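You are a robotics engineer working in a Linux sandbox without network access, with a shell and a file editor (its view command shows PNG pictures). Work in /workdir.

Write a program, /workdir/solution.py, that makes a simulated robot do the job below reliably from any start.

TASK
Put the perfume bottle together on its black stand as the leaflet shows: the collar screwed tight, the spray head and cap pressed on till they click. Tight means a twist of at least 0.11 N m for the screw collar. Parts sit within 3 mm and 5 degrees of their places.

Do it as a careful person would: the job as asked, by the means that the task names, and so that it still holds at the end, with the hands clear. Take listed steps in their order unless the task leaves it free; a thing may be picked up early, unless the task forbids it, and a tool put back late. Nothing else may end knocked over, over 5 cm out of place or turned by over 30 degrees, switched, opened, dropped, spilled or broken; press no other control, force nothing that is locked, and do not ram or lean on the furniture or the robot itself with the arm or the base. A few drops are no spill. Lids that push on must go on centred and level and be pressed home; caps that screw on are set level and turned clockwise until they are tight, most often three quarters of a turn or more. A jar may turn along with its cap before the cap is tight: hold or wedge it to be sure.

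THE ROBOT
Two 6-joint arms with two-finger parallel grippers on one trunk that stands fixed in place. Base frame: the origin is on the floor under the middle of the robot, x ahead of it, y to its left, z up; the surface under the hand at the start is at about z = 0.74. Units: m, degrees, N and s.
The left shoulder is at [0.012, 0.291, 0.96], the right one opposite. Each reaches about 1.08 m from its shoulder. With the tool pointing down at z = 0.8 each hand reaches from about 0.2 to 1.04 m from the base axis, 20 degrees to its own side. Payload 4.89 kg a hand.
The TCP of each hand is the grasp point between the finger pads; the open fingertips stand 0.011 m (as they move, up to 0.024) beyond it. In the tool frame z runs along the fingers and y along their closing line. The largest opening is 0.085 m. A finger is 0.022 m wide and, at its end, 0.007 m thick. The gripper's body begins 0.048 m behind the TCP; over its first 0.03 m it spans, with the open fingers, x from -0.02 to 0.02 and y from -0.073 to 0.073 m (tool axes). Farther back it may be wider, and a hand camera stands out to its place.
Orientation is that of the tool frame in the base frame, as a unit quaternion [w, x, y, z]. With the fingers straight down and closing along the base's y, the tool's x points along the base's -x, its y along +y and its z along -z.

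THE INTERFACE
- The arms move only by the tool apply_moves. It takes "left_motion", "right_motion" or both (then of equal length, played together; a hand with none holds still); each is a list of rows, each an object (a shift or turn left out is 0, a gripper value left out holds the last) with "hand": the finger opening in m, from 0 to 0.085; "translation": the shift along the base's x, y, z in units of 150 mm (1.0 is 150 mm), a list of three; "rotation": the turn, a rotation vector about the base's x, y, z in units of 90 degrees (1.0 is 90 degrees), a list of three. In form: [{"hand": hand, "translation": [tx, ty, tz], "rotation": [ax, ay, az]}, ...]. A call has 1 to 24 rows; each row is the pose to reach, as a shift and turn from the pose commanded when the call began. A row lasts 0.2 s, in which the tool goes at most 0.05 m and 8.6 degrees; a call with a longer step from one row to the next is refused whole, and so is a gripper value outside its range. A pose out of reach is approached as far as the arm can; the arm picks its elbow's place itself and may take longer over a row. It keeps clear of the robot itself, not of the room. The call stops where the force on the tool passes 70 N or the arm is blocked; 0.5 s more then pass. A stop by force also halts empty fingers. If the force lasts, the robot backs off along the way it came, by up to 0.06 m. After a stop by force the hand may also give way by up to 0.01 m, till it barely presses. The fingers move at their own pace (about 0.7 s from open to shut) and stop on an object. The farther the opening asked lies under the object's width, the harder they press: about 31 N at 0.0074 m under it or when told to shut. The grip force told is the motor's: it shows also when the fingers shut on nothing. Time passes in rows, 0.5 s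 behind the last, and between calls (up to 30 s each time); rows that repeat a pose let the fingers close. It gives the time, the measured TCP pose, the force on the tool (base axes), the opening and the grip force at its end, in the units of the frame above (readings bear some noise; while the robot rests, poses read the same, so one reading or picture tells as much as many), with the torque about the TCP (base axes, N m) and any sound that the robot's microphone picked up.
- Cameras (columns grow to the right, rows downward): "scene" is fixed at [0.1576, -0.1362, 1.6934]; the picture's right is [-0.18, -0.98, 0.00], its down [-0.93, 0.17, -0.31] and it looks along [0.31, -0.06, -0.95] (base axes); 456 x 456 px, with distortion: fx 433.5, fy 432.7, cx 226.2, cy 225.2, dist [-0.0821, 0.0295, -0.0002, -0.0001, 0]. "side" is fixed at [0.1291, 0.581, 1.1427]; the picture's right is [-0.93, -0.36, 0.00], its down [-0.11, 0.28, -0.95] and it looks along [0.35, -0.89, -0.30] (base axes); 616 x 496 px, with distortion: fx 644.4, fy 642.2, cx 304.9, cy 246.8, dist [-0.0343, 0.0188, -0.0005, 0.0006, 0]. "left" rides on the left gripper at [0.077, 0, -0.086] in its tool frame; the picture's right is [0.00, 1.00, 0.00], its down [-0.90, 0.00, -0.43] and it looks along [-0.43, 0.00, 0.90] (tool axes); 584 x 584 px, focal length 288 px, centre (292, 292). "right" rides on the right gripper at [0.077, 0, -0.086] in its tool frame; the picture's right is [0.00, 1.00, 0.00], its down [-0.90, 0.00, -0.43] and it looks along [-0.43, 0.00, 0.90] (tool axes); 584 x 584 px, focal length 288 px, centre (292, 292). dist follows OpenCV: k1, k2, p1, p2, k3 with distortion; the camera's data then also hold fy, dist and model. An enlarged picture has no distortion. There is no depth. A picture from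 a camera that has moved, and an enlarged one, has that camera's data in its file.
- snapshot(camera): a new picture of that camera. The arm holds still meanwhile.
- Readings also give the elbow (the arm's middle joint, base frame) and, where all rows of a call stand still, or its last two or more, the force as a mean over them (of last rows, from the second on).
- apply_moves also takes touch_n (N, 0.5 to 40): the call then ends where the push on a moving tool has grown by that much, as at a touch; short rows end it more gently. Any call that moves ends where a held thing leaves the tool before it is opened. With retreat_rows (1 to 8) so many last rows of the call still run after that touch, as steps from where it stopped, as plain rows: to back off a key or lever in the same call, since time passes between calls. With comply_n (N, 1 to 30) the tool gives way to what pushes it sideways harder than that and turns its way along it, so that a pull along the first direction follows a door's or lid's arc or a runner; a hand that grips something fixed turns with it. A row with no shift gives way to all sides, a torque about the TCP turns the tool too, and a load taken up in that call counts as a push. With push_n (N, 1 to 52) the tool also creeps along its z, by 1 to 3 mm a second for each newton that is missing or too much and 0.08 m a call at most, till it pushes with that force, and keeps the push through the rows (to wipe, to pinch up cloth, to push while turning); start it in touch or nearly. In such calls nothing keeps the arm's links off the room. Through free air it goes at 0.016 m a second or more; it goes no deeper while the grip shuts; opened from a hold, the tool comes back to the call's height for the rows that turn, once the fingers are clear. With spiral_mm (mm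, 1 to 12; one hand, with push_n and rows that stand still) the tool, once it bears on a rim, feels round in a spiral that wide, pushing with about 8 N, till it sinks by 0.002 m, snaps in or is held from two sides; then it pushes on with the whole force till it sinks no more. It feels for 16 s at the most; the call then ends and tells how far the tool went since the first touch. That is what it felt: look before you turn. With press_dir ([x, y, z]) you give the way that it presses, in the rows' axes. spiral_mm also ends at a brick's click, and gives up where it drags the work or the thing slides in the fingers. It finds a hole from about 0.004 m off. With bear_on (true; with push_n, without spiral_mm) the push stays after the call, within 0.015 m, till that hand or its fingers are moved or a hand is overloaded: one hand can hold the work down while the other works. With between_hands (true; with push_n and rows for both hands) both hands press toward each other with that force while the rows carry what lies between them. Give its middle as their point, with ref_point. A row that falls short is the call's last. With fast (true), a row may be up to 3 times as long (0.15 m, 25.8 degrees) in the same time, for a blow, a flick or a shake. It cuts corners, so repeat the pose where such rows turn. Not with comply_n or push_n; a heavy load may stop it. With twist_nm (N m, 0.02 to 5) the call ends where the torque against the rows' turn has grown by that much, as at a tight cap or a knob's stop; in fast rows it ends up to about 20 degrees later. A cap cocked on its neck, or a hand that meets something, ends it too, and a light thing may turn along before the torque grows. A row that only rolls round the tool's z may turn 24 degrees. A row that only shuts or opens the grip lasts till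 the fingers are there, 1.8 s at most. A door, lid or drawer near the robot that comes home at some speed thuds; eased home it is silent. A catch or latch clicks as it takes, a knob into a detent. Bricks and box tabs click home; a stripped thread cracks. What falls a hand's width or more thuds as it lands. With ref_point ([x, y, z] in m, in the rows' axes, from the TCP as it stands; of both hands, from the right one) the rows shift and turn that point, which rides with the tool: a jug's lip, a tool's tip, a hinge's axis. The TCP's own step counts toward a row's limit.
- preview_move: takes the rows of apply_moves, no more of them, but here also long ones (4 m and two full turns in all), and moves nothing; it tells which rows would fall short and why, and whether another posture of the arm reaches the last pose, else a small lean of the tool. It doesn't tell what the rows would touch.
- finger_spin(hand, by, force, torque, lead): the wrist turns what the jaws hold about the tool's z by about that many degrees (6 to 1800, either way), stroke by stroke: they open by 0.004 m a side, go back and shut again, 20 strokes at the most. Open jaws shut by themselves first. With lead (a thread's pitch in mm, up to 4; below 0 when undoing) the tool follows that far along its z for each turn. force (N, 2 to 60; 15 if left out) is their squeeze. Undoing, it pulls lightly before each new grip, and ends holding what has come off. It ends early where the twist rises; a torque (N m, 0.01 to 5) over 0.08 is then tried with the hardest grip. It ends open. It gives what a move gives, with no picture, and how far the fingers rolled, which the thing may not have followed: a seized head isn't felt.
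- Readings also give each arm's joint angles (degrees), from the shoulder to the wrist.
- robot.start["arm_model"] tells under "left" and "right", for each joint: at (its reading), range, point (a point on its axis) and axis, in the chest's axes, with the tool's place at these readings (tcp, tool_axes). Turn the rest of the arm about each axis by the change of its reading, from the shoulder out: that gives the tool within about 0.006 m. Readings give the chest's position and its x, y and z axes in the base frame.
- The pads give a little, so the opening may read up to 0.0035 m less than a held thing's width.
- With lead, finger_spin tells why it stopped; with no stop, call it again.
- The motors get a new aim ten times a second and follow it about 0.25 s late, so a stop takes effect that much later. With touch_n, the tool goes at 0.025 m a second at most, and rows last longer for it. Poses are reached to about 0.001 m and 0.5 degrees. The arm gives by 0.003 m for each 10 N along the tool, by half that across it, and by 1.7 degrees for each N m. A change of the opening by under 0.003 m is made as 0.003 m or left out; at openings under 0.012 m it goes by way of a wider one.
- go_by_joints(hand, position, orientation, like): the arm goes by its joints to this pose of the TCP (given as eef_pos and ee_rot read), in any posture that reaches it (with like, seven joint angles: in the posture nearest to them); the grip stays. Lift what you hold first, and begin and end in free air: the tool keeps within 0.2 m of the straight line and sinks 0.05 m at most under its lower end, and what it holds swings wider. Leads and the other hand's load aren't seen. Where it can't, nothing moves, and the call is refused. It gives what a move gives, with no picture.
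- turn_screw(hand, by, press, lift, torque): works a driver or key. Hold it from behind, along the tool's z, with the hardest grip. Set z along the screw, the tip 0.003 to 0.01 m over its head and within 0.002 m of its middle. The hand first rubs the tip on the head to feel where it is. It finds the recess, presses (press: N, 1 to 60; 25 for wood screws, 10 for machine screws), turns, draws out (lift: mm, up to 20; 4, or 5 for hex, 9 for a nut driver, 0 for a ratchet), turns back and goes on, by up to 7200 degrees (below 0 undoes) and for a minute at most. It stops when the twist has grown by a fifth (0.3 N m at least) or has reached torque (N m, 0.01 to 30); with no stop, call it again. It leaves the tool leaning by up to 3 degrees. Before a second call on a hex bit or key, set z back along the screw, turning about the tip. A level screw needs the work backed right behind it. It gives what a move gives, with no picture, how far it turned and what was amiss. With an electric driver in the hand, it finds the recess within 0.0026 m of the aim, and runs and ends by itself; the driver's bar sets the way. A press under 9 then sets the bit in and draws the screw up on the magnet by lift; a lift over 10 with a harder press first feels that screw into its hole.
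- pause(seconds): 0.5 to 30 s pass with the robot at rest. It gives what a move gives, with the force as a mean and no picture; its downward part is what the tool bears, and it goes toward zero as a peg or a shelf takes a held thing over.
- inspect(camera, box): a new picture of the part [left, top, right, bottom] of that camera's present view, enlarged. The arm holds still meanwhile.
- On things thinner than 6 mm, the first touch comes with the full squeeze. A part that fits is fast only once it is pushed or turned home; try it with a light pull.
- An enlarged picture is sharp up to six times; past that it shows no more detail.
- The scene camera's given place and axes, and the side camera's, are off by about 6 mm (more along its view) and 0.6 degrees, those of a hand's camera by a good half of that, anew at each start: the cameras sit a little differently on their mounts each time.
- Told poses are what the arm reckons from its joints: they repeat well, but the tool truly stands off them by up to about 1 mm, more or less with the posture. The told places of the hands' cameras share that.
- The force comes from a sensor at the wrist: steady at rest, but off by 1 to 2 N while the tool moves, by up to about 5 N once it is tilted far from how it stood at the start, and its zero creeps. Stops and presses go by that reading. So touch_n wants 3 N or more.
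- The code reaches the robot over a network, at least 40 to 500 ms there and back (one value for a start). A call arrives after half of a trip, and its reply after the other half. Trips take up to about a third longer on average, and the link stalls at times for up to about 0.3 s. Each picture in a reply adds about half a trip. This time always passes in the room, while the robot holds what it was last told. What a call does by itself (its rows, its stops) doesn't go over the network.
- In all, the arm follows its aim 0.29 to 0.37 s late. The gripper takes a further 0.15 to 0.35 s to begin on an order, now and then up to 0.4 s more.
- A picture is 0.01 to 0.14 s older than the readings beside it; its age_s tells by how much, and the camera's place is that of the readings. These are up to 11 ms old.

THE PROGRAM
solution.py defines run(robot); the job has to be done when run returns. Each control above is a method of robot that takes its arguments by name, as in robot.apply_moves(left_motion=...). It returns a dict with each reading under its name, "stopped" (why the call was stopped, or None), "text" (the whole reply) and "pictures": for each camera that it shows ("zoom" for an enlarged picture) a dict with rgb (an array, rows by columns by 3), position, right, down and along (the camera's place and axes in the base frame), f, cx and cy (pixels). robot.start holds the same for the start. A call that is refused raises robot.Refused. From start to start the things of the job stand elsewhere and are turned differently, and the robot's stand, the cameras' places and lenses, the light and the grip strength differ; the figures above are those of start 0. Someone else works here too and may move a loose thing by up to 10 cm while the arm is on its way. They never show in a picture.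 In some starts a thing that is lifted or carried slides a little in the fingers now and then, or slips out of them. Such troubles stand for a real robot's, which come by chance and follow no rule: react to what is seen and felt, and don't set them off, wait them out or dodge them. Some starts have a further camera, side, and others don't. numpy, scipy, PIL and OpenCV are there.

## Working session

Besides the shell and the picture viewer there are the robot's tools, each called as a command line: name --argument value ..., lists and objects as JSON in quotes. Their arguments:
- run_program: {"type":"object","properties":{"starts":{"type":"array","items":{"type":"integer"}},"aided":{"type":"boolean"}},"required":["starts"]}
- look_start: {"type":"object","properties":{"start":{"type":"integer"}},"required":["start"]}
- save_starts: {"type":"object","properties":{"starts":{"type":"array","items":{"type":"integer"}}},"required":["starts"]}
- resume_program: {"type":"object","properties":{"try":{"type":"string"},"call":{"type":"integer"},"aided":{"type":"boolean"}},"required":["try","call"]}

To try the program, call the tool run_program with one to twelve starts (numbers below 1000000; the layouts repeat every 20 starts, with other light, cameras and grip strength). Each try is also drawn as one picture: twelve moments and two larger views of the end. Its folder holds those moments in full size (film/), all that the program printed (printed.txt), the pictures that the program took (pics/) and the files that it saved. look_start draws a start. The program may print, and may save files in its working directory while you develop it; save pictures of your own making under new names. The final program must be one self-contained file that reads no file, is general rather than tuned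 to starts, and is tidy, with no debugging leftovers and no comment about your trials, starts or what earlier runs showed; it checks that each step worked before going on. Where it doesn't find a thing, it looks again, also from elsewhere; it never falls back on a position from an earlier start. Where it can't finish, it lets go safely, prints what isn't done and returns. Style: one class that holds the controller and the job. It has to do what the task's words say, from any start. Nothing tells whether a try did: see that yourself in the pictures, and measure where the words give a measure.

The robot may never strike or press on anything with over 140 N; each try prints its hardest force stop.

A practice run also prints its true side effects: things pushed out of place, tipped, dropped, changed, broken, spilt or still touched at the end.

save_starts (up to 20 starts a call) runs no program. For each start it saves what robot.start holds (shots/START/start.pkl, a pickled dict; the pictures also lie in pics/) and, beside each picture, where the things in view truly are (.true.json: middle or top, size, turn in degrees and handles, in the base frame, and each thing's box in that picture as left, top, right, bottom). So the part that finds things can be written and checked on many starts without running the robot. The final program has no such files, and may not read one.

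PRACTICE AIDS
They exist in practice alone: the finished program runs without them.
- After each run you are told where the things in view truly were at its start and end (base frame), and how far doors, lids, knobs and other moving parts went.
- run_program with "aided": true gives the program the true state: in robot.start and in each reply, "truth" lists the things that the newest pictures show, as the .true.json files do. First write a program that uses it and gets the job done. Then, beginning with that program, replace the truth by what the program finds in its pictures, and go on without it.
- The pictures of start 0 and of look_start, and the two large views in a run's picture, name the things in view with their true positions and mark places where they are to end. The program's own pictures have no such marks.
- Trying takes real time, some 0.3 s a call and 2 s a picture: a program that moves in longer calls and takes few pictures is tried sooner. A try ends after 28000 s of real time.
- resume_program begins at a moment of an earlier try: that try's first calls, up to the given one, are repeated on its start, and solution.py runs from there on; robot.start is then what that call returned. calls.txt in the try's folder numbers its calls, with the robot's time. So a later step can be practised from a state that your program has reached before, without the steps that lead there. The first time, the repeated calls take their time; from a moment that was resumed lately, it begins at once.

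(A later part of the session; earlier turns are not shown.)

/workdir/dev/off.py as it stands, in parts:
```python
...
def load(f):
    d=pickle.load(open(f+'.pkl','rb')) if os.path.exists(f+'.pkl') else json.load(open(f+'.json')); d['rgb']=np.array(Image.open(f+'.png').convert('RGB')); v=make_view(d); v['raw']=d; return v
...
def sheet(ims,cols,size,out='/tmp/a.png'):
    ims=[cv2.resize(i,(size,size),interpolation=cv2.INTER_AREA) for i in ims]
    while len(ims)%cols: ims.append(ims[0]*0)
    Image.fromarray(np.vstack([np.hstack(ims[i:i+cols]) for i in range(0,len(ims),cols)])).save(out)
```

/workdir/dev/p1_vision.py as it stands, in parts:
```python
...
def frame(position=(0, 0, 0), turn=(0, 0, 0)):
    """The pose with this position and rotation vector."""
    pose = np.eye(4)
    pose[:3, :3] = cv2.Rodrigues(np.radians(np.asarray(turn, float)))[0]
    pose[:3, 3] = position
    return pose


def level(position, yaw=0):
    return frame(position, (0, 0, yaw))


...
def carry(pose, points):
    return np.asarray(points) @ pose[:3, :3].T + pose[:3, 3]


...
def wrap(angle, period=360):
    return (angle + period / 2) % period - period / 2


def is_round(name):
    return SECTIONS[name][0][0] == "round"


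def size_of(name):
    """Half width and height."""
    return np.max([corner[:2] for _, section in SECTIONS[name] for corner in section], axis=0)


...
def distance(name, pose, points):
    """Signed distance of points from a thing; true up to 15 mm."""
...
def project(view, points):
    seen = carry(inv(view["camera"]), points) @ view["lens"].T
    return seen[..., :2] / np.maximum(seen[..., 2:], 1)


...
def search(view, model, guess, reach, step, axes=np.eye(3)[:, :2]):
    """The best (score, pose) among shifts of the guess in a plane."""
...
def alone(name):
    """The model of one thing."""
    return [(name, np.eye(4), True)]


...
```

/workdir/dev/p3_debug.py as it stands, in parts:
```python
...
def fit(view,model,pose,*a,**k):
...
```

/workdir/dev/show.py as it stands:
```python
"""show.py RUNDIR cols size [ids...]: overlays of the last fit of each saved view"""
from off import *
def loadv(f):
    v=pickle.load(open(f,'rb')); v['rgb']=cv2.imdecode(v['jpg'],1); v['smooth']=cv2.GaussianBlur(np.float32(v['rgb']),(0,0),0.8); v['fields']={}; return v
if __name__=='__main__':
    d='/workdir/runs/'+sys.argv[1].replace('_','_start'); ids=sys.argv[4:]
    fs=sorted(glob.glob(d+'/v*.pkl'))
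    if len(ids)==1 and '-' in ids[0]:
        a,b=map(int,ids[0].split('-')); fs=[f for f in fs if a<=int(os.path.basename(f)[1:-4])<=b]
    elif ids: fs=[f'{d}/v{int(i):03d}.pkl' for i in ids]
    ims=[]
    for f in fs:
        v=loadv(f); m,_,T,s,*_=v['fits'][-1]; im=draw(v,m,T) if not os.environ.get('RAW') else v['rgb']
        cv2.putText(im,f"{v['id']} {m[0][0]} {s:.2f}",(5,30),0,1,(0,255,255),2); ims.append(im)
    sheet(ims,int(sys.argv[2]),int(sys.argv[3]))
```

View /workdir/start0/pics/000_side.png

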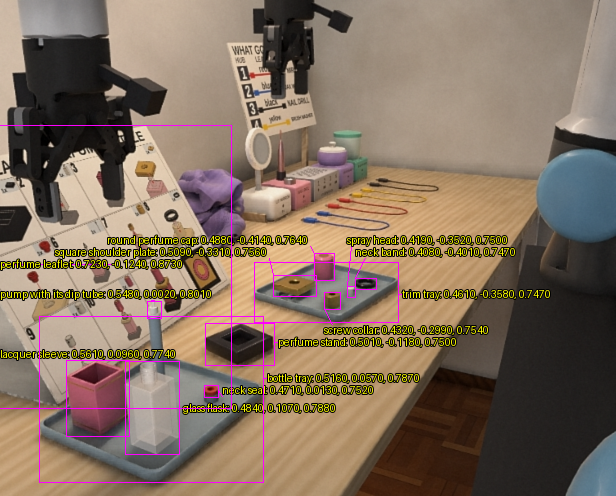

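View /workdir/start0/pics/000_scene.png

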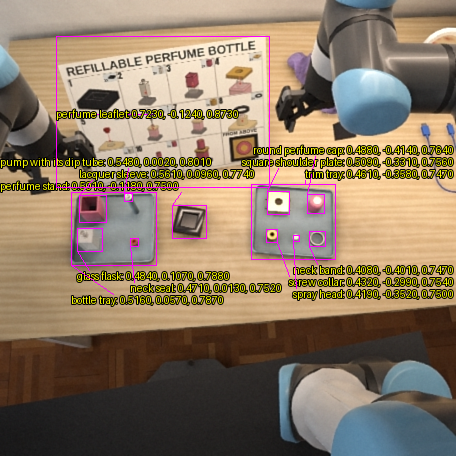

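```bash
cd /workdir/dev; cat > t6.py <<'E'
from show import *
ims=[]
for s in (0,1,2,4,5,6):
    fs=sorted(glob.glob(f'/workdir/runs/013_start{s}/v*.pkl'))
    got=set()
    for f in fs:
        v=pickle.load(open(f,'rb'))
        if 'hand' in v and v['hand'][2,3]>200:
            n=v['fits'][0][0][0][0]
            if n in('flask','plate') and n not in got:
                got.add(n); v=loadv(f); ims.append(v['rgb']); print(s,f,v['rgb'].shape,v['lens'][0,0])
sheet(ims,4,480)
E
python t6.py
```

```text
0 /workdir/runs/013_start0/v032.pkl (584, 584, 3) 622.9
0 /workdir/runs/013_start0/v068.pkl (584, 584, 3) 625.2
1 /workdir/runs/013_start1/v032.pkl (584, 584, 3) 613.8
1 /workdir/runs/013_start1/v068.pkl (584, 584, 3) 627.5
2 /workdir/runs/013_start2/v032.pkl (584, 584, 3) 627.5
2 /workdir/runs/013_start2/v068.pkl (584, 584, 3) 613.8
4 /workdir/runs/013_start4/v032.pkl (584, 584, 3) 620.6
4 /workdir/runs/013_start4/v089.pkl (584, 584, 3) 611.6
5 /workdir/runs/013_start5/v032.pkl (584, 584, 3) 629.9
5 /workdir/runs/013_start5/v068.pkl (584, 584, 3) 605.0
6 /workdir/runs/013_start6/v032.pkl (584, 584, 3) 625.2
6 /workdir/runs/013_start6/v068.pkl (584, 584, 3) 607.2
```

View /tmp/a.png

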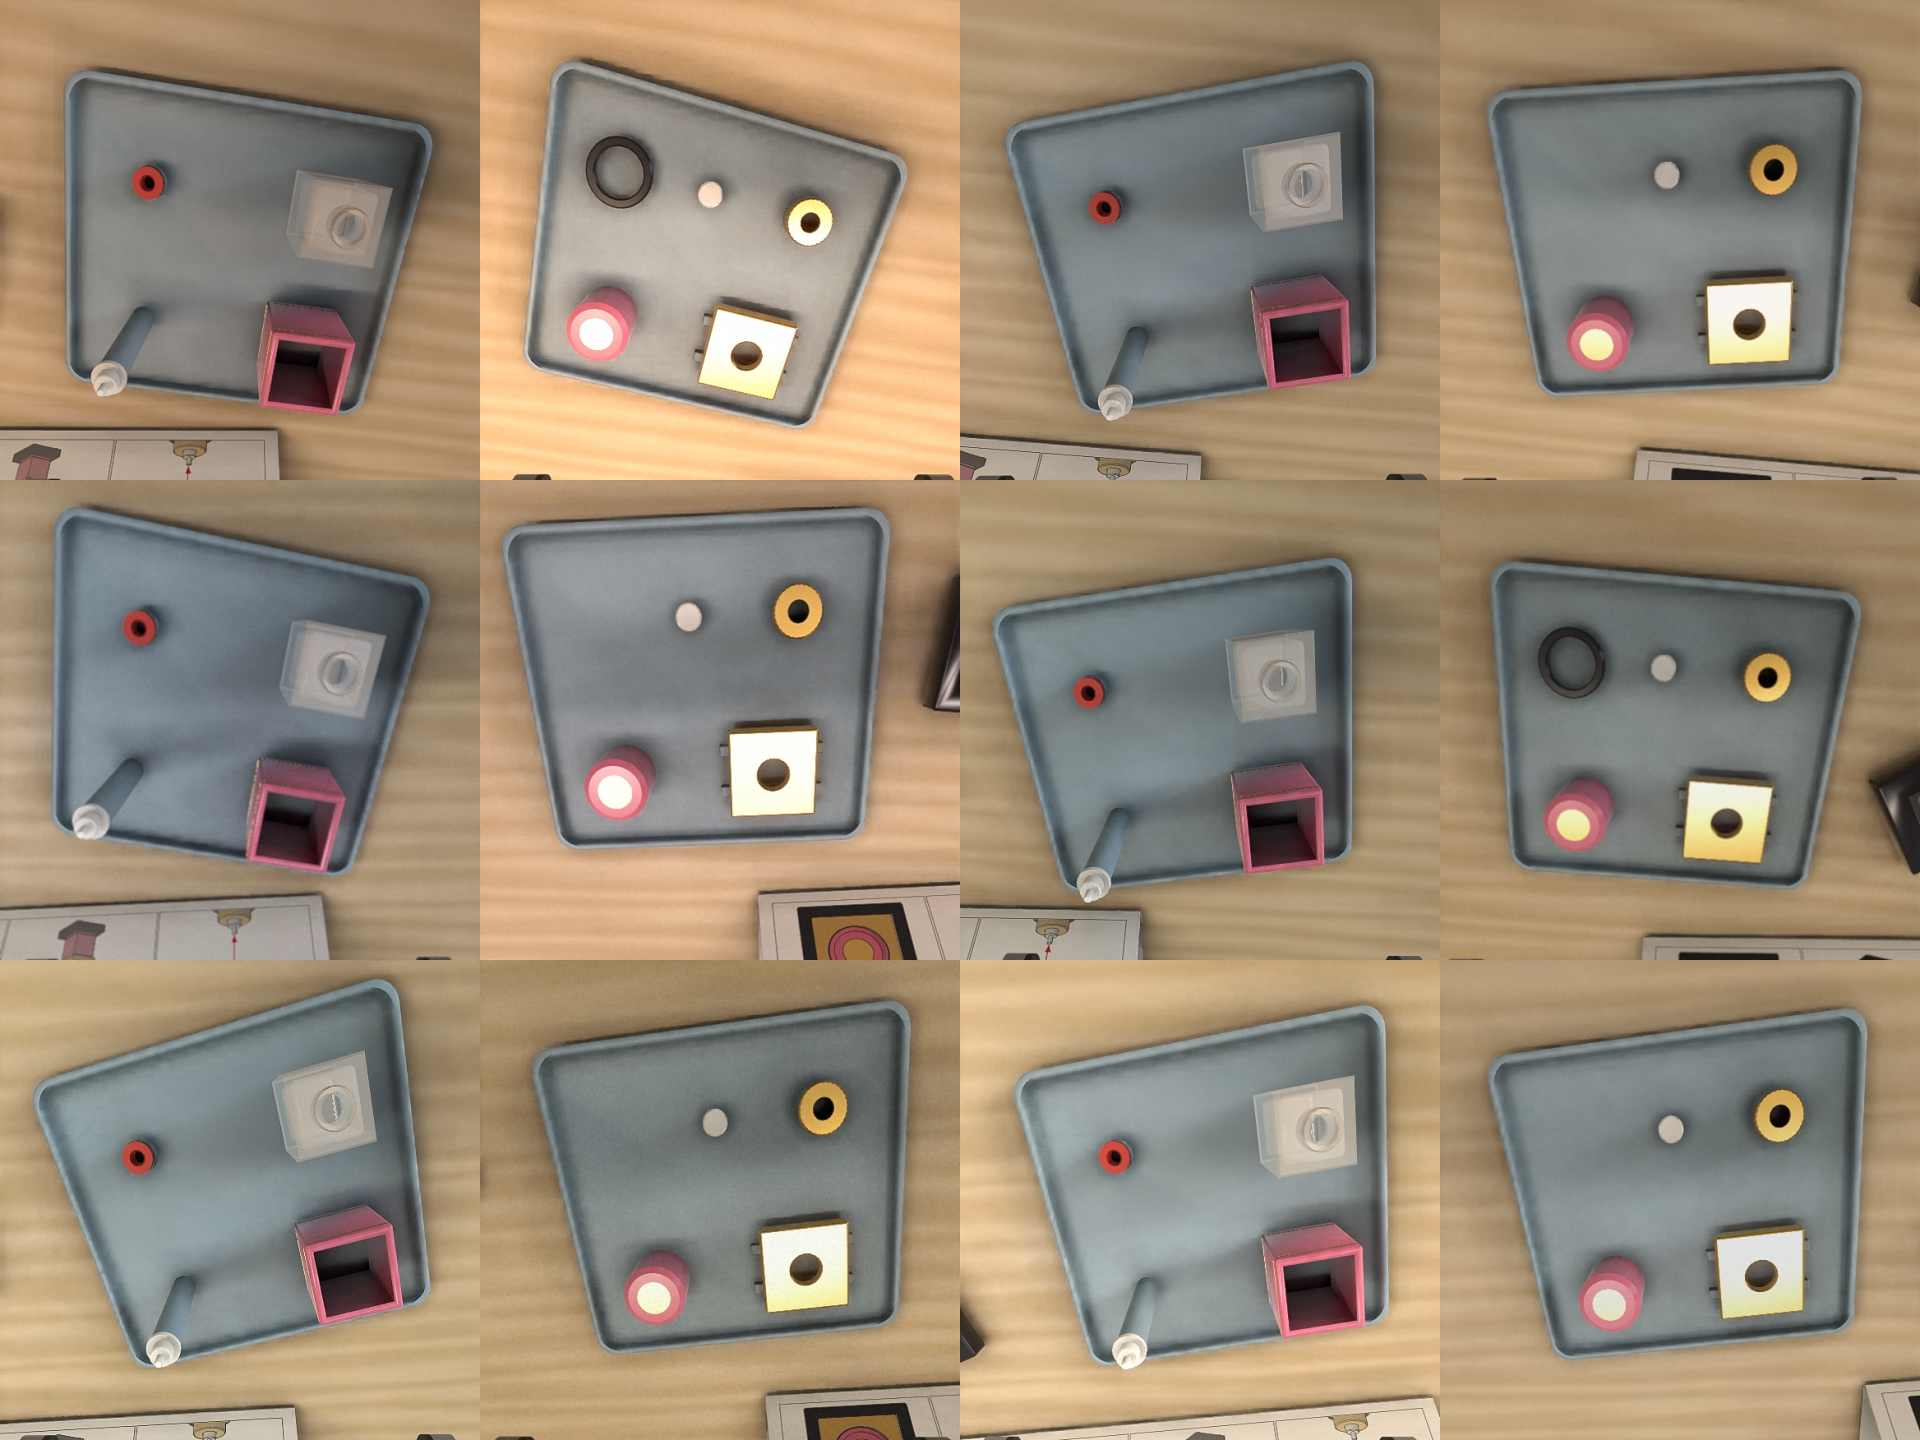

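```bash
cd /workdir; ls runs/002_start0 runs/003_start1 runs/004_start0 runs/005_start0 | head -100; cat shots/0/pics/000_scene.true.json | head -c 3500
```

```text
runs/002_start0:
calls.txt
film.png
leaf.png
leaf1.png
leaf2.png
leaf3.png
leaf4.png
printed.txt
s1.png
s2.png
solution.py
tray1.png
tray2.png

runs/003_start1:
pics

runs/004_start0:
band.pkl
band.png
band_w.pkl
band_w.png
calls.txt
cap.pkl
cap.png
cap_w.pkl
cap_w.png
collar.pkl
collar.png
collar_w.pkl
collar_w.png
film.png
flask.pkl
flask.png
flask_w.pkl
flask_w.png
head.pkl
head.png
head_w.pkl
head_w.png
plate.pkl
plate.png
plate_w.pkl
plate_w.png
printed.txt
seal.pkl
seal.png
seal_w.pkl
seal_w.png
sleeve.pkl
sleeve.png
sleeve_w.pkl
sleeve_w.png
solution.py
tube.pkl
tube.png
tube_w.pkl
tube_w.png
w0.pkl
w0.png
w1.pkl
w1.png
w10.pkl
w10.png
w2.pkl
w2.png
w3.pkl
w3.png
w4.pkl
w4.png
w5.pkl
w5.png
w6.pkl
w6.png
w7.pkl
w7.png
w8.pkl
w8.png
w9.pkl
w9.png
z0.pkl
z0.png
z1.pkl
z1.png
z10.pkl
z10.png
z2.pkl
z2.png
z3.pkl
z3.png
z4.pkl
z4.png
z5.pkl
z5.png
z6.pkl
z6.png
z7.pkl
z7.png
z8.pkl
{"time_s": 0.0, "things": [{"name": "perfume stand", "centre": [0.501, -0.118, 0.75], "size": [0.066, 0.066, 0.02], "yaw": -111.0, "tilt": 0, "foot_top_z": [0.74, 0.76], "box": [172, 205, 206, 238]}, {"name": "glass flask", "centre": [0.484, 0.107, 0.788], "size": [0.034, 0.034, 0.089], "yaw": -98.0, "tilt": 0, "foot_top_z": [0.744, 0.833], "box": [77, 228, 102, 251]}, {"name": "lacquer sleeve", "centre": [0.561, 0.096, 0.774], "size": [0.043, 0.043, 0.06], "yaw": -98.0, "tilt": 0, "foot_top_z": [0.744, 0.804], "box": [79, 195, 106, 222]}, {"name": "square shoulder plate", "centre": [0.509, -0.331, 0.756], "size": [0.05, 0.05, 0.011], "yaw": -104.0, "tilt": 0, "foot_top_z": [0.751, 0.762], "box": [267, 191, 289, 214]}, {"name":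 "neck seal", "centre": [0.471, 0.013, 0.752], "size": [0.016, 0.016, 0.011], "yaw": -98.0, "tilt": 0, "foot_top_z": [0.747, 0.758], "box": [130, 238, 138, 246]}, {"name": "pump with its dip tube", "centre": [0.548, 0.002, 0.801], "size": [0.016, 0.016, 0.102], "yaw": -98.0, "tilt": 0, "foot_top_z": [0.75, 0.852], "box": [124, 193, 132, 201]}, {"name": "neck band", "centre": [0.408, -0.401, 0.747], "size": [0.036, 0.036, 0.007], "yaw": -104.0, "tilt": 0, "foot_top_z": [0.744, 0.751], "box": [309, 231, 325, 246]}, {"name": "screw collar", "centre": [0.432, -0.299, 0.754], "size": [0.025, 0.025, 0.019], "yaw": -104.0, "tilt": 0, "foot_top_z": [0.744, 0.763], "box": [266, 229, 277, 242]}, {"name": "spray head", "centre": [0.419, -0.352, 0.75], "size": [0.013, 0.013, 0.013], "yaw": -104.0, "tilt": 0, "foot_top_z": [0.744, 0.757], "box": [293, 235, 299, 241]}, {"name": "round perfume cap", "centre": [0.488, -0.414, 0.764], "size": [0.034, 0.034, 0.04], "yaw": -104.0, "tilt": 0, "foot_top_z": [0.744, 0.784], "box": [307, 194, 324, 213]}, {"name": "bottle tray", "centre": [0.516, 0.057, 0.787], "size": [0.19, 0.17, 0.094], "yaw": -98.0, "tilt": 0, "foot_top_z": [0.74, 0.834], "box": [71, 192, 156, 265]}, {"name": "perfume leaflet", "centre": [0.723, -0.124, 0.873], "size": [0.42, 0.193, 0.265], "yaw": -90.0, "tilt": 0, "foot_top_z": [0.74, 1.005], "box": [56, 36, 269, 187]}, {"name": "trim tray", "centre": [0.461, -0.358, 0.747], "size": [0.19, 0.17, 0.014], "yaw": -104.0, "tilt": 0, "foot_top_z": [0.74, 0.754], "box": [251, 184, 335, 259]}]}
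```

```bash
cd /workdir/dev; for s in 0 1 2 4 5 6; do echo == $s; grep "push_n': 14" ../runs/013_start$s/printed.txt | sed 's/  */ /g' | cut -c1-150 | awk 'NR%2==0'; done
```

```text
== 0
#170 apply r n4 t325.4 [ 501.9 -117.9 117.2] [ 0.2 -0.2 31.7] F [-3.6, -2.2, 14.8] M [0.0, 0.02, 0.04] o 24.3 30.5 {'push_n': 14} 
#172 apply r n4 t328.6 [ 501.9 -118. 117.1] [ 0.2 -0.1 22.5] F [-3.0, 0.2, 14.6] M [0.01, 0.08, 0.06] o 24.3 30.6 {'push_n': 14} 
#174 apply r n4 t331.7 [ 501.8 -117.8 117.1] [ 0. -0.2 13.6] F [-2.9, -1.5, 12.7] M [-0.03, 0.04, 0.07] o 24.3 30.8 {'push_n': 14} 
#176 apply r n4 t334.8 [ 501.7 -117.8 117. ] [ 0. -0.2 4.5] F [-3.2, -1.9, 12.9] M [0.01, -0.01, 0.12] o 24.3 30.5 {'push_n': 14} 
#178 apply r n4 t337.9 [ 501.7 -117.7 116.9] [-0.2 -0.2 -4.2] F [-3.7, -1.8, 15.5] M [-0.01, 0.04, 0.14] o 24.3 31.2 {'push_n': 14} 
== 1
#170 apply r n4 t336.9 [ 529.3 -147.7 117.8] [ 0. -0.1 31.2] F [-1.7, -0.2, 13.5] M [0.06, 0.05, 0.06] o 24.8 33.4 {'push_n': 14} 
#172 apply r n4 t340.0 [ 529.1 -147.7 117.4] [ 0.1 0. 22.1] F [-2.0, 0.2, 13.3] M [-0.06, 0.03, 0.08] o 24.8 33.4 {'push_n': 14} 
#174 apply r n4 t343.2 [ 529.1 -147.8 115.7] [ 0.2 -0.1 13. ] F [-1.3, 0.2, 14.0] M [0.03, 0.11, -0.01] o 24.8 33.6 {'push_n': 14} 
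#176 apply r n4 t346.4 [ 528.9 -147.8 114.2] [ 0. -0.3 4.1] F [-0.5, 0.4, 13.2] M [0.03, 0.03, 0.1] o 23.9 33.7 {'push_n': 14} 
#178 apply r n4 t349.5 [ 529.1 -147.8 113.8] [-0.1 -0.1 -4.6] F [-1.6, 0.0, 15.9] M [0.05, 0.1, 0.16] o 24.5 33.9 {'push_n': 14} 
== 2
#181 apply r n4 t339.3 [579.4 -7.3 126.8] [ 0.1 -0.1 31.3] F [-2.5, -1.8, 12.7] M [-0.17, 0.07, 0.24] o 24.8 33.2 {'push_n': 14} 
#183 apply r n4 t342.3 [580.2 -7.3 126.6] [ 0. -0.2 22.3] F [-0.3, -0.7, 14.4] M [-0.17, 0.02, 0.19] o 24.8 33.9 {'push_n': 14} 
#185 apply r n4 t345.3 [580.3 -7.5 126.6] [ 0. -0.2 13.1] F [2.7, -3.0, 14.1] M [-0.14, -0.03, 0.14] o 24.3 33.8 {'push_n': 14} 
#187 apply r n4 t348.2 [580.1 -7.9 126.3] [ 0. -0.5 4.5] F [1.8, -3.4, 13.7] M [-0.27, -0.06, 0.36] o 24.3 33.8 {'push_n': 14} 
#189 apply r n4 t351.2 [580.1 -7.4 126.2] [-0.1 -0.1 -4.5] F [0.2, -1.8, 14.7] M [-0.07, 0.02, 0.34] o 24.8 34.0 {'push_n': 14} 
== 4
#213 apply r n4 t439.8 [588. -79.7 116.9] [ 0.2 0. 31.4] F [-2.6, 0.4, 12.8] M [0.02, 0.08, 0.07] o 24.3 35.0 {'push_n': 14} 
#215 apply r n4 t443.5 [587.8 -80.1 116.6] [ 0. -0.3 22.6] F [-1.1, -1.1, 15.5] M [-0.06, 0.04, 0.11] o 24.0 34.7 {'push_n': 14} 
#217 apply r n4 t447.0 [587.8 -80.4 116.4] [-0.1 -0.2 13.4] F [-0.9, -1.4, 15.1] M [0.0, 0.1, 0.12] o 24.0 34.7 {'push_n': 14} 
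#219 apply r n4 t450.5 [588.1 -80.3 115.8] [-0.2 -0.1 4.7] F [-0.2, -0.7, 13.5] M [-0.05, 0.1, 0.26] o 24.3 35.0 {'push_n': 14} 
#221 apply r n4 t454.1 [587.9 -80.8 114.2] [ 0. -0.3 -4.4] F [-0.5, -0.9, 12.7] M [-0.03, -0.03, 0.25] o 24.8 34.7 {'push_n': 14} 
== 5
#154 apply r n4 t301.3 [611.7 69.8 130. ] [-0.1 -0.2 30.9] F [-2.8, -0.9, 14.2] M [0.05, -0.04, 0.0] o 24.9 34.7 {'push_n': 14} 
#156 apply r n4 t304.8 [611.4 69.4 129.9] [ 0. -0.5 22.1] F [-1.5, 0.5, 13.8] M [-0.07, 0.02, -0.01] o 24.9 34.9 {'push_n': 14} 
#158 apply r n4 t308.2 [611.4 69.3 129.9] [ 0. -0.3 12.9] F [-0.6, 0.6, 13.7] M [-0.08, 0.11, -0.01] o 24.9 35.4 {'push_n': 14} 
#160 apply r n4 t311.6 [611.6 69.3 129.9] [ 0. -0.2 4. ] F [-2.0, 1.0, 14.1] M [-0.35, -0.12, 0.01] o 24.9 35.2 {'push_n': 14} 
#162 apply r n4 t315.0 [611.8 69.9 129.8] [-0.2 -0.1 -4.9] F [-3.4, -0.4, 13.6] M [-0.06, -0.09, 0.0] o 24.9 34.8 {'push_n': 14} 
== 6
#165 apply r n4 t315.1 [537.7 55.1 116.1] [ 0.1 -0.1 31.2] F [-3.4, -0.1, 14.8] M [0.02, 0.03, 0.03] o 24.5 30.7 {'push_n': 14} 
#167 apply r n4 t318.0 [537.7 55.3 116. ] [ 0.1 -0.2 22.5] F [-3.3, -2.1, 15.1] M [-0.01, 0.07, 0.04] o 24.5 30.8 {'push_n': 14} 
#169 apply r n4 t321.0 [537.6 55.2 116. ] [ 0.1 -0.2 13.4] F [-2.8, -1.5, 12.6] M [-0.01, 0.06, 0.05] o 24.5 30.4 {'push_n': 14} 
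#171 apply r n4 t323.9 [537.6 55. 115.9] [ 0.2 -0.1 4.6] F [-3.0, 0.1, 12.8] M [0.06, 0.05, 0.08] o 24.5 30.6 {'push_n': 14} 
#173 apply r n4 t326.9 [537.3 55.1 115.8] [ 0.2 -0.2 -4.6] F [-3.4, 0.1, 14.6] M [-0.02, 0.0, 0.1] o 24.5 30.7 {'push_n': 14} 
```

View /workdir/runs/002_start0/leaf.png

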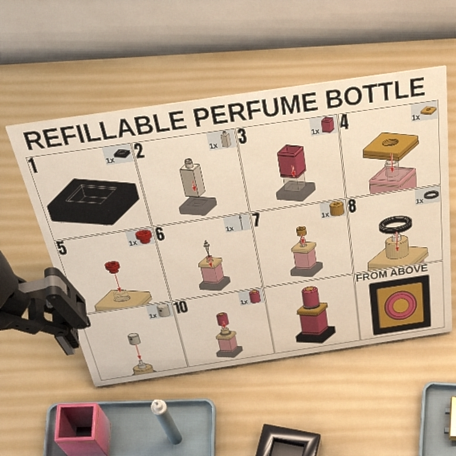

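```bash
cd /workdir/dev; cat x2.py; for r in 011 012; do echo == $r; grep -v "^ *err" ../runs/${r}_start0/printed.txt | sed 's/  */ /g' | cut -c1-170 | head -70; done
```

```text
def _asm(self):
    h='right'
    self.move(h,level((502.0,-118.3,118.3),100))
    self.grip(h,0)
    self.move(h,level((502.0,-118.3,117.3),-80))
    self.grip(h,34)
    self.move(h,level((502.0,-118.3,117.3),80))
    self.grip(h,0)
    for push in (0,3,6,9,12):
      for k in range(12):
        y0=_G['T']['stand'][4]
        rows=[dict(rotation=[0,0,-min(i+1,3)*2/90]) for i in range(5)]
        r=self.call('apply_moves',right_motion=rows,**(dict(push_n=push) if push else {}))
        if r['stopped'] or abs(_G['T']['stand'][4]-y0)>2: break
    self.call('pause',seconds=1)
    print('\n'*3+' '*3000)
BottleAssembler.assemble=_asm
== 011
 TRUE stand (501, -118, 0, 20, -111, 0)
 TRUE flask (501, -118, 8, 97, -112, 0)
 TRUE sleeve (502, -118, 20, 80, -112, 0)
 TRUE plate (502, -118, 76, 87, -111, 0)
 TRUE seal (501, -118, 91, 102, -111, 0)
 TRUE pump (501, -118, 18, 120, -111, 0)
 TRUE band (408, -401, 4, 11, -104, 0)
 TRUE collar (501, -118, 89, 108, 114, 0)
 TRUE head (419, -352, 4, 17, -104, 0)
 TRUE cap (488, -414, 4, 44, -104, 0)
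 TRUE tray_l (516, 57, 0, 94, -98, 0)
 TRUE leaflet (723, -124, 0, 265, -90, 0)
 TRUE tray_r (461, -358, 0, 14, -104, 0)
#1 apply r n11 t302.9 [ 501.8 -117.7 116.9] [-0.4 0.4 99.9] F [-0.5, -0.1, -0.2] M [0.0, -0.09, 0.0] o 38.0 0.0 
#2 apply r n1 t304.2 [ 501.8 -117.7 116.9] [-0.5 0.3 99.8] F [-0.4, -0.3, 0.0] M [0.04, -0.09, 0.01] o 23.9 30.6 
 TRUE flask (502, -118, 8, 97, -111, 0)
 TRUE plate (502, -118, 76, 88, -111, 0)
 TRUE pump (502, -118, 18, 120, -111, 0)
 TRUE collar (502, -118, 89, 108, 114, 0)
#3 apply r n4 t305.8 [ 502. -117.6 116.6] [-0.5 0.1 90.2] F [-4.2, -0.3, 19.0] M [0.0, 0.08, 0.02] o 23.9 30.8 {'push_n': 20, 'twist_nm': 0.2} 
 TRUE flask (502, -118, 8, 97, -112, 0)
 TRUE plate (502, -118, 76, 87, -111, 0)
 TRUE collar (502, -118, 89, 108, 105, 0)
#4 apply r n4 t307.3 [ 502.2 -117.3 116.5] [-0.5 0.2 80. ] F [-4.6, -1.8, 19.7] M [-0.07, 0.11, 0.03] o 23.9 31.1 {'push_n': 20, 'twist_nm': 0.2} 
 TRUE flask (502, -118, 8, 97, -111, 0)
 TRUE plate (502, -118, 76, 88, -111, 0)
 TRUE seal (502, -118, 91, 102, -111, 0)
 TRUE collar (502, -118, 89, 108, 94, 0)
#5 apply r n4 t308.9 [ 502.3 -117.3 116.4] [-0.4 0.1 70. ] F [-4.4, -2.1, 19.8] M [-0.01, 0.1, 0.03] o 23.9 30.7 {'push_n': 20, 'twist_nm': 0.2} 
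 TRUE seal (502, -117, 91, 102, -111, 0)
 TRUE pump (502, -117, 18, 120, -111, 0)
 TRUE collar (502, -118, 89, 108, 84, 0)
#6 apply r n4 t310.4 [ 502.3 -117.6 116.3] [-0.1 -0.1 60.3] F [-3.6, 0.4, 19.4] M [-0.06, 0.12, 0.02] o 23.9 31.1 {'push_n': 20, 'twist_nm': 0.2} 
 TRUE sleeve (502, -118, 20, 80, -111, 0)
 TRUE plate (502, -118, 76, 87, -111, 0)
 TRUE seal (502, -118, 91, 102, -111, 0)
 TRUE pump (502, -118, 18, 120, -111, 0)
 TRUE collar (502, -118, 89, 108, 75, 0)
#7 apply r n4 t312.0 [ 502.5 -117.5 116.1] [ 0. -0.1 50.1] F [-4.6, -0.6, 21.5] M [0.01, 0.08, 0.02] o 23.9 30.3 {'push_n': 20, 'twist_nm': 0.2} 
 TRUE plate (502, -118, 76, 88, -111, 0)
 TRUE seal (502, -117, 91, 102, -111, 0)
 TRUE collar (502, -118, 88, 108, 65, 0)
#8 apply r n4 t313.5 [ 502.3 -117.7 115.9] [ 0. -0.1 39.9] F [-4.0, -0.4, 19.5] M [0.0, 0.12, 0.03] o 23.9 31.2 {'push_n': 20, 'twist_nm': 0.2} 
 TRUE plate (502, -118, 76, 87, -111, 0)
 TRUE seal (502, -118, 91, 102, -111, 0)
 TRUE collar (502, -118, 88, 108, 55, 0)
#9 apply r n4 t315.1 [ 502.5 -117.7 115.7] [ 0.1 -0.1 30. ] F [-4.6, -0.6, 21.6] M [0.02, 0.05, 0.03] o 23.9 30.5 {'push_n': 20, 'twist_nm': 0.2} 
 TRUE plate (502, -118, 76, 88, -111, 0)
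 TRUE seal (502, -117, 91, 102, -111, 0)
 TRUE collar (502, -118, 88, 108, 45, 0)
#10 apply r n4 t316.6 [ 502.4 -117.6 115.5] [-0.1 -0.1 19.9] F [-2.8, -0.1, 19.2] M [0.06, 0.01, 0.02] o 23.9 31.0 {'push_n': 20, 'twist_nm': 0.2} 
 TRUE pump (502, -117, 18, 120, -111, 0)
 TRUE collar (502, -118, 88, 108, 35, 0)
#11 apply r n4 t318.2 [ 502.7 -117.8 115.4] [ 0.2 0.1 10.3] F [-4.1, -0.6, 21.7] M [-0.03, -0.03, 0.03] o 23.9 31.1 {'push_n': 20, 'twist_nm': 0.2} 
 TRUE seal (502, -118, 91, 102, -111, 0)
 TRUE pump (502, -118, 18, 120, -111, 0)
 TRUE collar (502, -118, 88, 108, 25, 0)
#12 apply r n4 t319.7 [ 502.5 -117.8 115.3] [0.1 0. 0.2] F [-4.1, -0.4, 19.7] M [-0.03, 0.08, 0.03] o 23.9 31.0 {'push_n': 20, 'twist_nm': 0.2} 
 TRUE collar (502, -118, 88, 108, 15, 0)
#13 apply r n4 t321.3 [ 502.4 -117.7 115.3] [ 0. -0.1 -10.1] F [-3.1, -2.8, 19.3] M [-0.09, -0.03, 0.03] o 23.9 30.6 {'push_n': 20, 'twist_nm': 0.2} 
 TRUE plate (502, -118, 76, 87, -111, 0)
 TRUE seal (502, -117, 91, 102, -111, 0)
 TRUE pump (502, -117, 18, 120, -111, 0)
 TRUE collar (502, -118, 88, 108, 5, 0)
#14 apply r n4 t322.9 [ 502.4 -117.8 115.2] [ 0.1 0. -20.1] F [-2.6, -1.3, 19.0] M [0.0, -0.05, 0.02] o 23.9 30.4 {'push_n': 20, 'twist_nm': 0.2} 
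 TRUE pump (502, -118, 18, 120, -111, 0)
 TRUE collar (502, -118, 88, 108, -5, 0)
#15 apply r n4 t324.5 [ 502.7 -117.8 115.1] [ 0. 0.1 -30. ] F [-4.6, -2.3, 20.0] M [-0.09, 0.07, 0.02] o 23.9 30.8 {'push_n': 20, 'twist_nm': 0.2} 
 TRUE plate (502, -118, 76, 88, -111, 0)
 TRUE pump (502, -117, 18, 120, -111, 0)
== 012
 TRUE stand (501, -118, 0, 20, -111, 0)
 TRUE sleeve (502, -118, 20, 80, -112, 0)
 TRUE plate (502, -118, 76, 87, -111, 0)
 TRUE pump (501, -118, 18, 120, -111, 0)
 TRUE band (408, -401, 4, 11, -104, 0)
 TRUE collar (501, -118, 89, 108, 114, 0)
 TRUE head (419, -352, 4, 17, -104, 0)
 TRUE cap (488, -414, 4, 44, -104, 0)
 TRUE tray_l (516, 57, 0, 94, -98, 0)
 TRUE leaflet (723, -124, 0, 265, -90, 0)
 TRUE tray_r (461, -358, 0, 14, -104, 0)
#1 apply r n11 t302.9 [ 502. -117.7 118.4] [ -0.5 0.3 100.1] F [-0.5, -0.2, -0.4] M [0.01, -0.09, 0.01] o 38.0 0.0 
#2 apply r n1 t304.4 [ 502. -117.7 118.5] [ -0.5 0.3 100.1] F [-0.6, 0.2, 0.1] M [-0.03, -0.1, 0.0] o 23.9 30.6 
 TRUE plate (502, -118, 76, 88, -111, 0)
 TRUE pump (502, -118, 18, 120, -111, 0)
 TRUE collar (502, -118, 89, 108, 114, 0)
#3 apply r n22 t307.9 [ 501.7 -116.9 118.9] [ 0.3 -0.2 -164.4] F [-1.1, -0.7, 4.9] M [0.0, -0.07, -0.02] o 23.9 30.9 right hand out of reach, approached as far as the arm
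 TRUE plate (502, -117, 76, 88, -112, 1)
 TRUE pump (502, -117, 18, 120, -111, 0)
 TRUE collar (502, -117, 89, 109, -150, 1)
#4 apply r n2 t308.9 [ 501.6 -116.2 119.1] [ 0.3 -0.7 -164.3] F [-1.2, -2.3, 5.7] M [-0.06, 0.08, -0.02] o 23.9 30.8 right hand out of reach, approached as far as the arm
 TRUE sleeve (502, -118, 20, 81, -111, 1)
 TRUE plate (502, -117, 76, 88, -111, 1)
 TRUE pump (502, -117, 18, 120, -111, 1)
 TRUE collar (502, -116, 89, 109, -150, 1)
#5 apply r n1 t311.1 [ 501.6 -116.3 119.1] [ 0.3 -0.7 -164.1] F [-0.2, -0.4, 0.0] M [0.05, -0.05, 0.0] o 34.4 0.1 
 TRUE sleeve (502, -118, 20, 80, -111, 0)
 TRUE plate (502, -118, 76, 87, -111, 0)
 TRUE pump (501, -118, 18, 120, -111, 0)
 TRUE collar (502, -118, 89, 109, -150, 0)
#6 apply r n22 t312.0 [ 501.7 -115.5 119.3] [ 0.3 -0.7 -164.1] F [0.0, -0.5, -0.1] M [0.05, -0.01, 0.0] o 34.4 0.1 right hand out of reach, approached as far as the arm c
#7 apply r n2 t313.2 [ 501.7 -115.5 119.3] [ 0.2 -0.7 -169.7] F [-0.3, -0.6, -0.1] M [0.07, -0.07, 0.0] o 34.4 0.3 
#8 apply r n1 t314.5 [ 501.8 -115.6 119.4] [ 0.2 -0.7 -169.2] F [0.2, -1.3, 0.3] M [0.07, -0.05, 0.0] o 24.3 30.3 
 TRUE sleeve (502, -117, 20, 81, -111, 1)
 TRUE plate (501, -116, 76, 89, -111, 1)
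 TRUE pump (501, -116, 18, 121, -111, 1)
 TRUE collar (501, -116, 89, 110, -150, 1)
#9 apply r n5 t316.3 [ 501.8 -115.9 119.3] [ 0.4 -0.7 -175.3] F [0.5, -0.8, -0.3] M [0.02, -0.06, 0.02] o 24.3 30.7 
 TRUE sleeve (501, -118, 20, 81, -112, 1)
 TRUE plate (501, -116, 76, 89, -112, 1)
 TRUE pump (501, -116, 18, 120, -112, 1)
 TRUE collar (501, -116, 89, 110, -156, 1)
#10 apply r n5 t318.0 [ 501.2 -115.9 119.3] [ -0.5 0.7 178.7] F [0.0, -1.2, 2.1] M [0.06, -0.07, 0.01] o 24.3 30.7 
 TRUE pump (501, -116, 18, 121, -112, 1)
 TRUE collar (501, -116, 89, 109, -162, 1)
#11 apply r n5 t319.8 [ 501.5 -115.9 119.2] [ -0.5 0.7 172.8] F [0.1, -0.6, -0.1] M [0.02, -0.06, 0.02] o 24.3 30.1 
 TRUE collar (501, -116, 89, 109, -168, 1)
#12 apply r n5 t321.5 [ 501.6 -116.1 119.1] [ -0.5 0.7 166.7] F [-0.2, -1.0, 0.0] M [0.1, -0.07, 0.02] o 24.3 31.1 
 TRUE sleeve (501, -118, 20, 81, -113, 1)
 TRUE plate (501, -117, 76, 88, -113, 1)
 TRUE pump (501, -116, 18, 120, -112, 1)
 TRUE collar (501, -116, 89, 109, -174, 1)
#13 apply r n5 t323.3 [ 501.8 -115.6 119.1] [ -0.7 1. 160.7] F [-0.3, -2.6, 0.5] M [-0.1, -0.04, 0.02] o 24.3 30.6 
 TRUE sleeve (501, -117, 20, 81, -112, 1)
 TRUE plate (501, -116, 76, 89, -112, 1)
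 TRUE pump (501, -116, 18, 121, -112, 1)
 TRUE collar (501, -116, 89, 109, 180, 1)
#14 apply r n5 t325.0 [ 501.9 -115.7 119.1] [ -0.6 1. 154.8] F [-0.3, -0.7, 0.2] M [0.03, -0.11, 0.02] o 24.3 31.0 
 TRUE collar (501, -116, 89, 109, 174, 1)
#15 apply r n5 t326.8 [ 501.6 -115.8 119.1] [ -0.3 0.9 148.7] F [1.1, -0.6, 0.0] M [0.02, -0.13, 0.03] o 24.3 30.8 
 TRUE collar (501, -116, 89, 109, 167, 1)
#16 apply r n5 t328.5 [ 501.7 -115.9 119. ] [ -0.5 0.9 142.7] F [0.1, -0.3, -0.3] M [0.0, -0.07, 0.02] o 24.3 30.8 
 TRUE collar (501, -116, 89, 109, 161, 1)
#17 apply r n5 t330.3 [ 501.8 -116. 119. ] [ -0.4 0.7 136.8] F [-0.1, -0.7, -0.4] M [0.05, -0.07, 0.01] o 24.3 31.1 
 TRUE collar (501, -116, 89, 109, 155, 1)
#18 apply r n5 t332.0 [ 501.9 -116.1 118.9] [ -0.3 0.7 130.5] F [-0.1, -0.1, -0.1] M [-0.03, -0.06, 0.02] o 24.3 31.1 
 TRUE plate (501, -116, 76, 88, -112, 1)
 TRUE collar (501, -116, 89, 109, 149, 1)
#19 apply r n5 t333.8 [ 501.7 -115.8 118.9] [ -0.3 0.7 124.6] F [0.0, -0.8, 0.2] M [0.07, -0.07, 0.01] o 24.3 30.7 
 TRUE plate (501, -116, 76, 89, -112, 1)
```

```bash
cd /workdir/dev; cat > t7.py <<'E'
from show import *
REST=dict(flask=4,sleeve=4,plate=11,seal=7,pump=10,collar=4,band=4,head=4,cap=4)
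L=['flask','sleeve','seal','pump']; R=['plate','collar','band','head','cap']
def match(view,model,guesses,reach,slack,step=None,keep=3):
    step=step or max(.4,reach/30)
    found=sorted((search(view,model,g,reach,step) for g in guesses),key=lambda f:-f[0])
    return sorted((fit(view,model,p,slack,start=2*step) for _,p in found[:keep]),key=lambda f:-f[0])
for s in (0,1,5,6):
    fs=sorted(glob.glob(f'/workdir/runs/013_start{s}/v*.pkl'))
    got=set()
    for f in fs:
        v=pickle.load(open(f,'rb'))
        if 'hand' in v and v['hand'][2,3]>200:
            n=v['fits'][0][0][0][0]
            if n in('flask','plate','pump','head') and n not in got:
                got.add(n); v=loadv(f); c=v['hand'][:3,3]*(1,1,0)-(30,0,0)
                print(s,n)
                for name in (L if n in L else R):
                    t=time.time()
                    model=alone(name)+[("holder", frame((0, 0, -6)), True)] * (name == "pump")
                    G=[level(c+(x,y,REST[name]),yaw) for x in range(-105,106,70) for y in range(-105,106,70) for yaw in ((0,) if is_round(name) else range(-45,45,6))]
                    r=match(v,model,G,36,(3,3,.01,.01,.01,.01 if is_round(name) else 5),keep=6)
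                    T=np.array(v['truth'][name][:2])
                    print('   ',name,'%.1fs'%(time.time()-t),[(round(float(a),2),int(norm(p[:2,3]-T))) for a,p in r[:4]])
E
python t7.py
```

```text
0 flask
    flask 1.2s [(0.67, 0), (0.67, 0), (0.64, 0), (0.55, 0)]
    sleeve 1.2s [(0.81, 0), (0.81, 0), (0.76, 1), (0.44, 2)]
    seal 0.1s [(0.77, 0), (0.49, 114), (0.42, 109), (0.32, 69)]
    pump 0.2s [(0.62, 0), (0.33, 122), (0.29, 86), (0.24, 85)]
0 plate
    plate 1.4s [(0.68, 0), (0.65, 0), (0.64, 0), (0.5, 0)]
    collar 0.1s [(0.77, 0), (0.47, 102), (0.35, 140), (0.33, 38)]
    band 0.2s [(0.84, 0), (0.39, 107), (0.37, 91), (0.27, 37)]
    head 0.1s [(0.66, 0), (0.52, 97), (0.51, 97), (0.32, 55)]
    cap 0.1s [(0.83, 0), (0.83, 0), (0.56, 83), (0.34, 127)]
0 pump
    flask 1.1s [(0.22, 147), (0.21, 147), (0.2, 147), (0.2, 147)]
    sleeve 1.0s [(0.24, 238), (0.23, 143), (0.21, 139), (0.19, 240)]
    seal 0.1s [(0.55, 194), (0.55, 127), (0.41, 134), (0.38, 130)]
    pump 0.2s [(0.6, 0), (0.34, 85), (0.22, 154), (0.18, 130)]
0 head
    plate 1.3s [(0.32, 301), (0.28, 300), (0.27, 127), (0.26, 127)]
    collar 0.1s [(0.45, 296), (0.32, 173), (0.27, 242), (0.27, 324)]
    band 0.1s [(0.84, 0), (0.3, 34), (0.3, 34), (0.29, 37)]
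    head 0.1s [(0.65, 0), (0.42, 73), (0.26, 109), (0.25, 113)]
    cap 0.1s [(0.53, 297), (0.28, 202), (0.25, 180), (0.24, 180)]
1 flask
    flask 1.1s [(0.75, 0), (0.73, 0), (0.73, 0), (0.73, 0)]
    sleeve 1.0s [(0.81, 0), (0.81, 0), (0.77, 0), (0.43, 78)]
    seal 0.1s [(0.76, 1), (0.54, 113), (0.46, 110), (0.37, 118)]
    pump 0.2s [(0.64, 0), (0.4, 121), (0.35, 85), (0.32, 80)]
1 plate
    plate 1.2s [(0.57, 0), (0.54, 0), (0.53, 0), (0.43, 0)]
    collar 0.1s [(0.64, 0), (0.36, 140), (0.27, 54), (0.26, 87)]
    band 0.1s [(0.35, 174), (0.32, 223), (0.22, 179), (0.21, 242)]
    head 0.1s [(0.63, 0), (0.37, 97), (0.35, 106), (0.26, 116)]
    cap 0.1s [(0.81, 0), (0.25, 123), (0.25, 83), (0.19, 162)]
1 pump
    flask 1.1s [(0.24, 171), (0.23, 171), (0.23, 171), (0.22, 171)]
    sleeve 1.0s [(0.27, 153), (0.25, 244), (0.21, 261), (0.17, 124)]
    seal 0.1s [(0.54, 200), (0.44, 158), (0.38, 191), (0.19, 332)]
    pump 0.2s [(0.64, 0), (0.34, 86), (0.21, 154), (0.16, 123)]
1 head
    plate 1.3s [(0.27, 295), (0.21, 290), (0.21, 294), (0.2, 91)]
    collar 0.1s [(0.31, 113), (0.3, 113), (0.28, 191), (0.25, 268)]
    band 0.1s [(0.17, 243), (0.15, 170), (0.14, 169), (0.13, 281)]
    head 0.1s [(0.64, 0), (0.38, 95), (0.23, 118), (0.23, 118)]
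    cap 0.1s [(0.2, 75), (0.19, 75), (0.18, 258), (0.17, 132)]
5 flask
    flask 1.1s [(0.7, 0), (0.69, 0), (0.69, 0), (0.64, 0)]
    sleeve 1.0s [(0.85, 0), (0.85, 0), (0.78, 0), (0.45, 2)]
    seal 0.1s [(0.78, 0), (0.5, 118), (0.45, 102), (0.42, 116)]
    pump 0.2s [(0.68, 0), (0.38, 121), (0.36, 82), (0.33, 82)]
5 plate
    plate 1.2s [(0.57, 1), (0.56, 1), (0.48, 1), (0.48, 1)]
    collar 0.1s [(0.63, 1), (0.4, 139), (0.34, 111), (0.33, 52)]
    band 0.1s [(0.41, 134), (0.34, 256), (0.33, 213), (0.29, 238)]
    head 0.1s [(0.57, 1), (0.52, 97), (0.36, 105), (0.3, 56)]
    cap 0.1s [(0.83, 1), (0.3, 84), (0.29, 104), (0.29, 122)]
5 pump
    flask 1.1s [(0.26, 156), (0.26, 156), (0.25, 156), (0.25, 156)]
    sleeve 1.0s [(0.26, 142), (0.26, 142), (0.23, 143), (0.22, 249)]
    seal 0.1s [(0.55, 156), (0.5, 141), (0.41, 158), (0.36, 246)]
    pump 0.2s [(0.66, 0), (0.33, 83), (0.2, 159), (0.17, 133)]
5 head
    plate 1.2s [(0.31, 228), (0.29, 228), (0.29, 228), (0.29, 228)]
    collar 0.1s [(0.38, 227), (0.37, 227), (0.35, 228), (0.35, 230)]
    band 0.1s [(0.36, 226), (0.36, 225), (0.36, 225), (0.35, 225)]
    head 0.1s [(0.55, 1), (0.55, 1), (0.44, 181), (0.43, 41)]
    cap 0.1s [(0.8, 0), (0.8, 0), (0.34, 5), (0.32, 5)]
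6 flask
    flask 1.1s [(0.72, 1), (0.72, 1), (0.72, 1), (0.6, 0)]
    sleeve 1.0s [(0.81, 1), (0.8, 1), (0.51, 0), (0.48, 0)]
    seal 0.1s [(0.78, 0), (0.52, 112), (0.43, 173), (0.39, 74)]
    pump 0.2s [(0.6, 0), (0.42, 122), (0.34, 84), (0.33, 82)]
6 plate
    plate 1.2s [(0.62, 0), (0.59, 0), (0.53, 0), (0.49, 0)]
    collar 0.1s [(0.67, 0), (0.35, 111), (0.35, 141), (0.28, 87)]
    band 0.1s [(0.37, 144), (0.34, 210), (0.25, 233), (0.24, 233)]
    head 0.1s [(0.61, 1), (0.44, 96), (0.32, 106), (0.25, 54)]
    cap 0.1s [(0.81, 1), (0.25, 81), (0.25, 122), (0.24, 156)]
6 pump
    flask 1.1s [(0.23, 181), (0.22, 182), (0.22, 171), (0.21, 181)]
    sleeve 1.0s [(0.26, 178), (0.21, 177), (0.17, 140), (0.17, 275)]
    seal 0.1s [(0.51, 144), (0.45, 171), (0.4, 157), (0.26, 44)]
    pump 0.2s [(0.61, 0), (0.34, 82), (0.22, 70), (0.19, 155)]
6 head
    plate 1.3s [(0.26, 83), (0.26, 83), (0.25, 310), (0.24, 320)]
    collar 0.1s [(0.3, 119), (0.28, 215), (0.27, 209), (0.25, 159)]
    band 0.1s [(0.21, 156), (0.2, 273), (0.15, 139), (0.15, 89)]
    head 0.1s [(0.61, 0), (0.36, 71), (0.21, 129), (0.17, 115)]
    cap 0.1s [(0.23, 124), (0.21, 141), (0.2, 152), (0.18, 207)]
```

```bash
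cd /workdir/dev; cat > t8.py <<'E'
from show import *
def colour(view,name,pose):
    r,h=size_of(name)
    P=np.mgrid[-r:r:25j,-r:r:25j,max(0,h-25):h:12j].reshape(3,-1).T
    P=P[distance(name,np.eye(4),P)<-0.5]
    uv=np.float32(project(view,carry(pose,P)))
    c=np.median(cv2.remap(view['smooth'],uv[None],None,cv2.INTER_LINEAR)[0],axis=0)
    return cv2.cvtColor(np.float32([[c]]),cv2.COLOR_RGB2HSV)[0,0]
R={}
for s in (0,1,2,4,5,6):
    for f in sorted(glob.glob(f'/workdir/runs/013_start{s}/v*.pkl')):
        v=loadv(f)
        if 'hand' not in v: continue
        m,_,T,sc,*_=v['fits'][-1]
        if sc>.5 and (len(m)==1 or m[1][0]=='holder'):
            c=colour(v,m[0][0],T); c[0]=wrap(c[0]); R.setdefault(m[0][0],[]).append(np.r_[c,np.median(v['rgb'].max(2))])
for n,c in R.items():
    c=np.array(c); print(n,len(c),np.round(c.min(0),2).tolist(),np.round(c.max(0),2).tolist())
E
python t8.py; python - <<'E'
import sys; sys.path.insert(0,'/workdir/dev')
from off import *
sheet([np.array(Image.open(f'/workdir/shots/{i}/pics/000_scene.png').convert('RGB')) for i in range(20)],5,400)
E
```

```text
stand 62 [-71.47, 0.04, 25.32, 92.0] [21.85, 0.26, 60.09, 216.0]
flask 19 [15.58, 0.03, 139.91, 119.0] [38.31, 0.21, 197.25, 184.0]
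sleeve 19 [-16.76, 0.42, 76.24, 112.0] [-0.0, 0.52, 176.0, 179.0]
plate 16 [33.71, 0.05, 101.52, 96.0] [64.68, 0.67, 254.18, 214.0]
seal 18 [2.6, 0.65, 40.49, 85.0] [7.02, 0.82, 213.76, 187.0]
pump 16 [22.02, 0.05, 34.77, 136.0] [48.67, 0.22, 235.28, 220.0]
collar 18 [30.93, 0.33, 102.64, 103.0] [51.87, 0.72, 253.16, 200.0]
band 12 [-8.16, 0.19, 22.89, 124.0] [26.4, 0.41, 247.29, 224.0]
head 18 [21.87, 0.11, 41.25, 61.0] [37.7, 0.24, 251.49, 209.0]
cap 5 [-6.76, 0.17, 67.45, 137.0] [22.66, 0.56, 175.02, 198.0]
```

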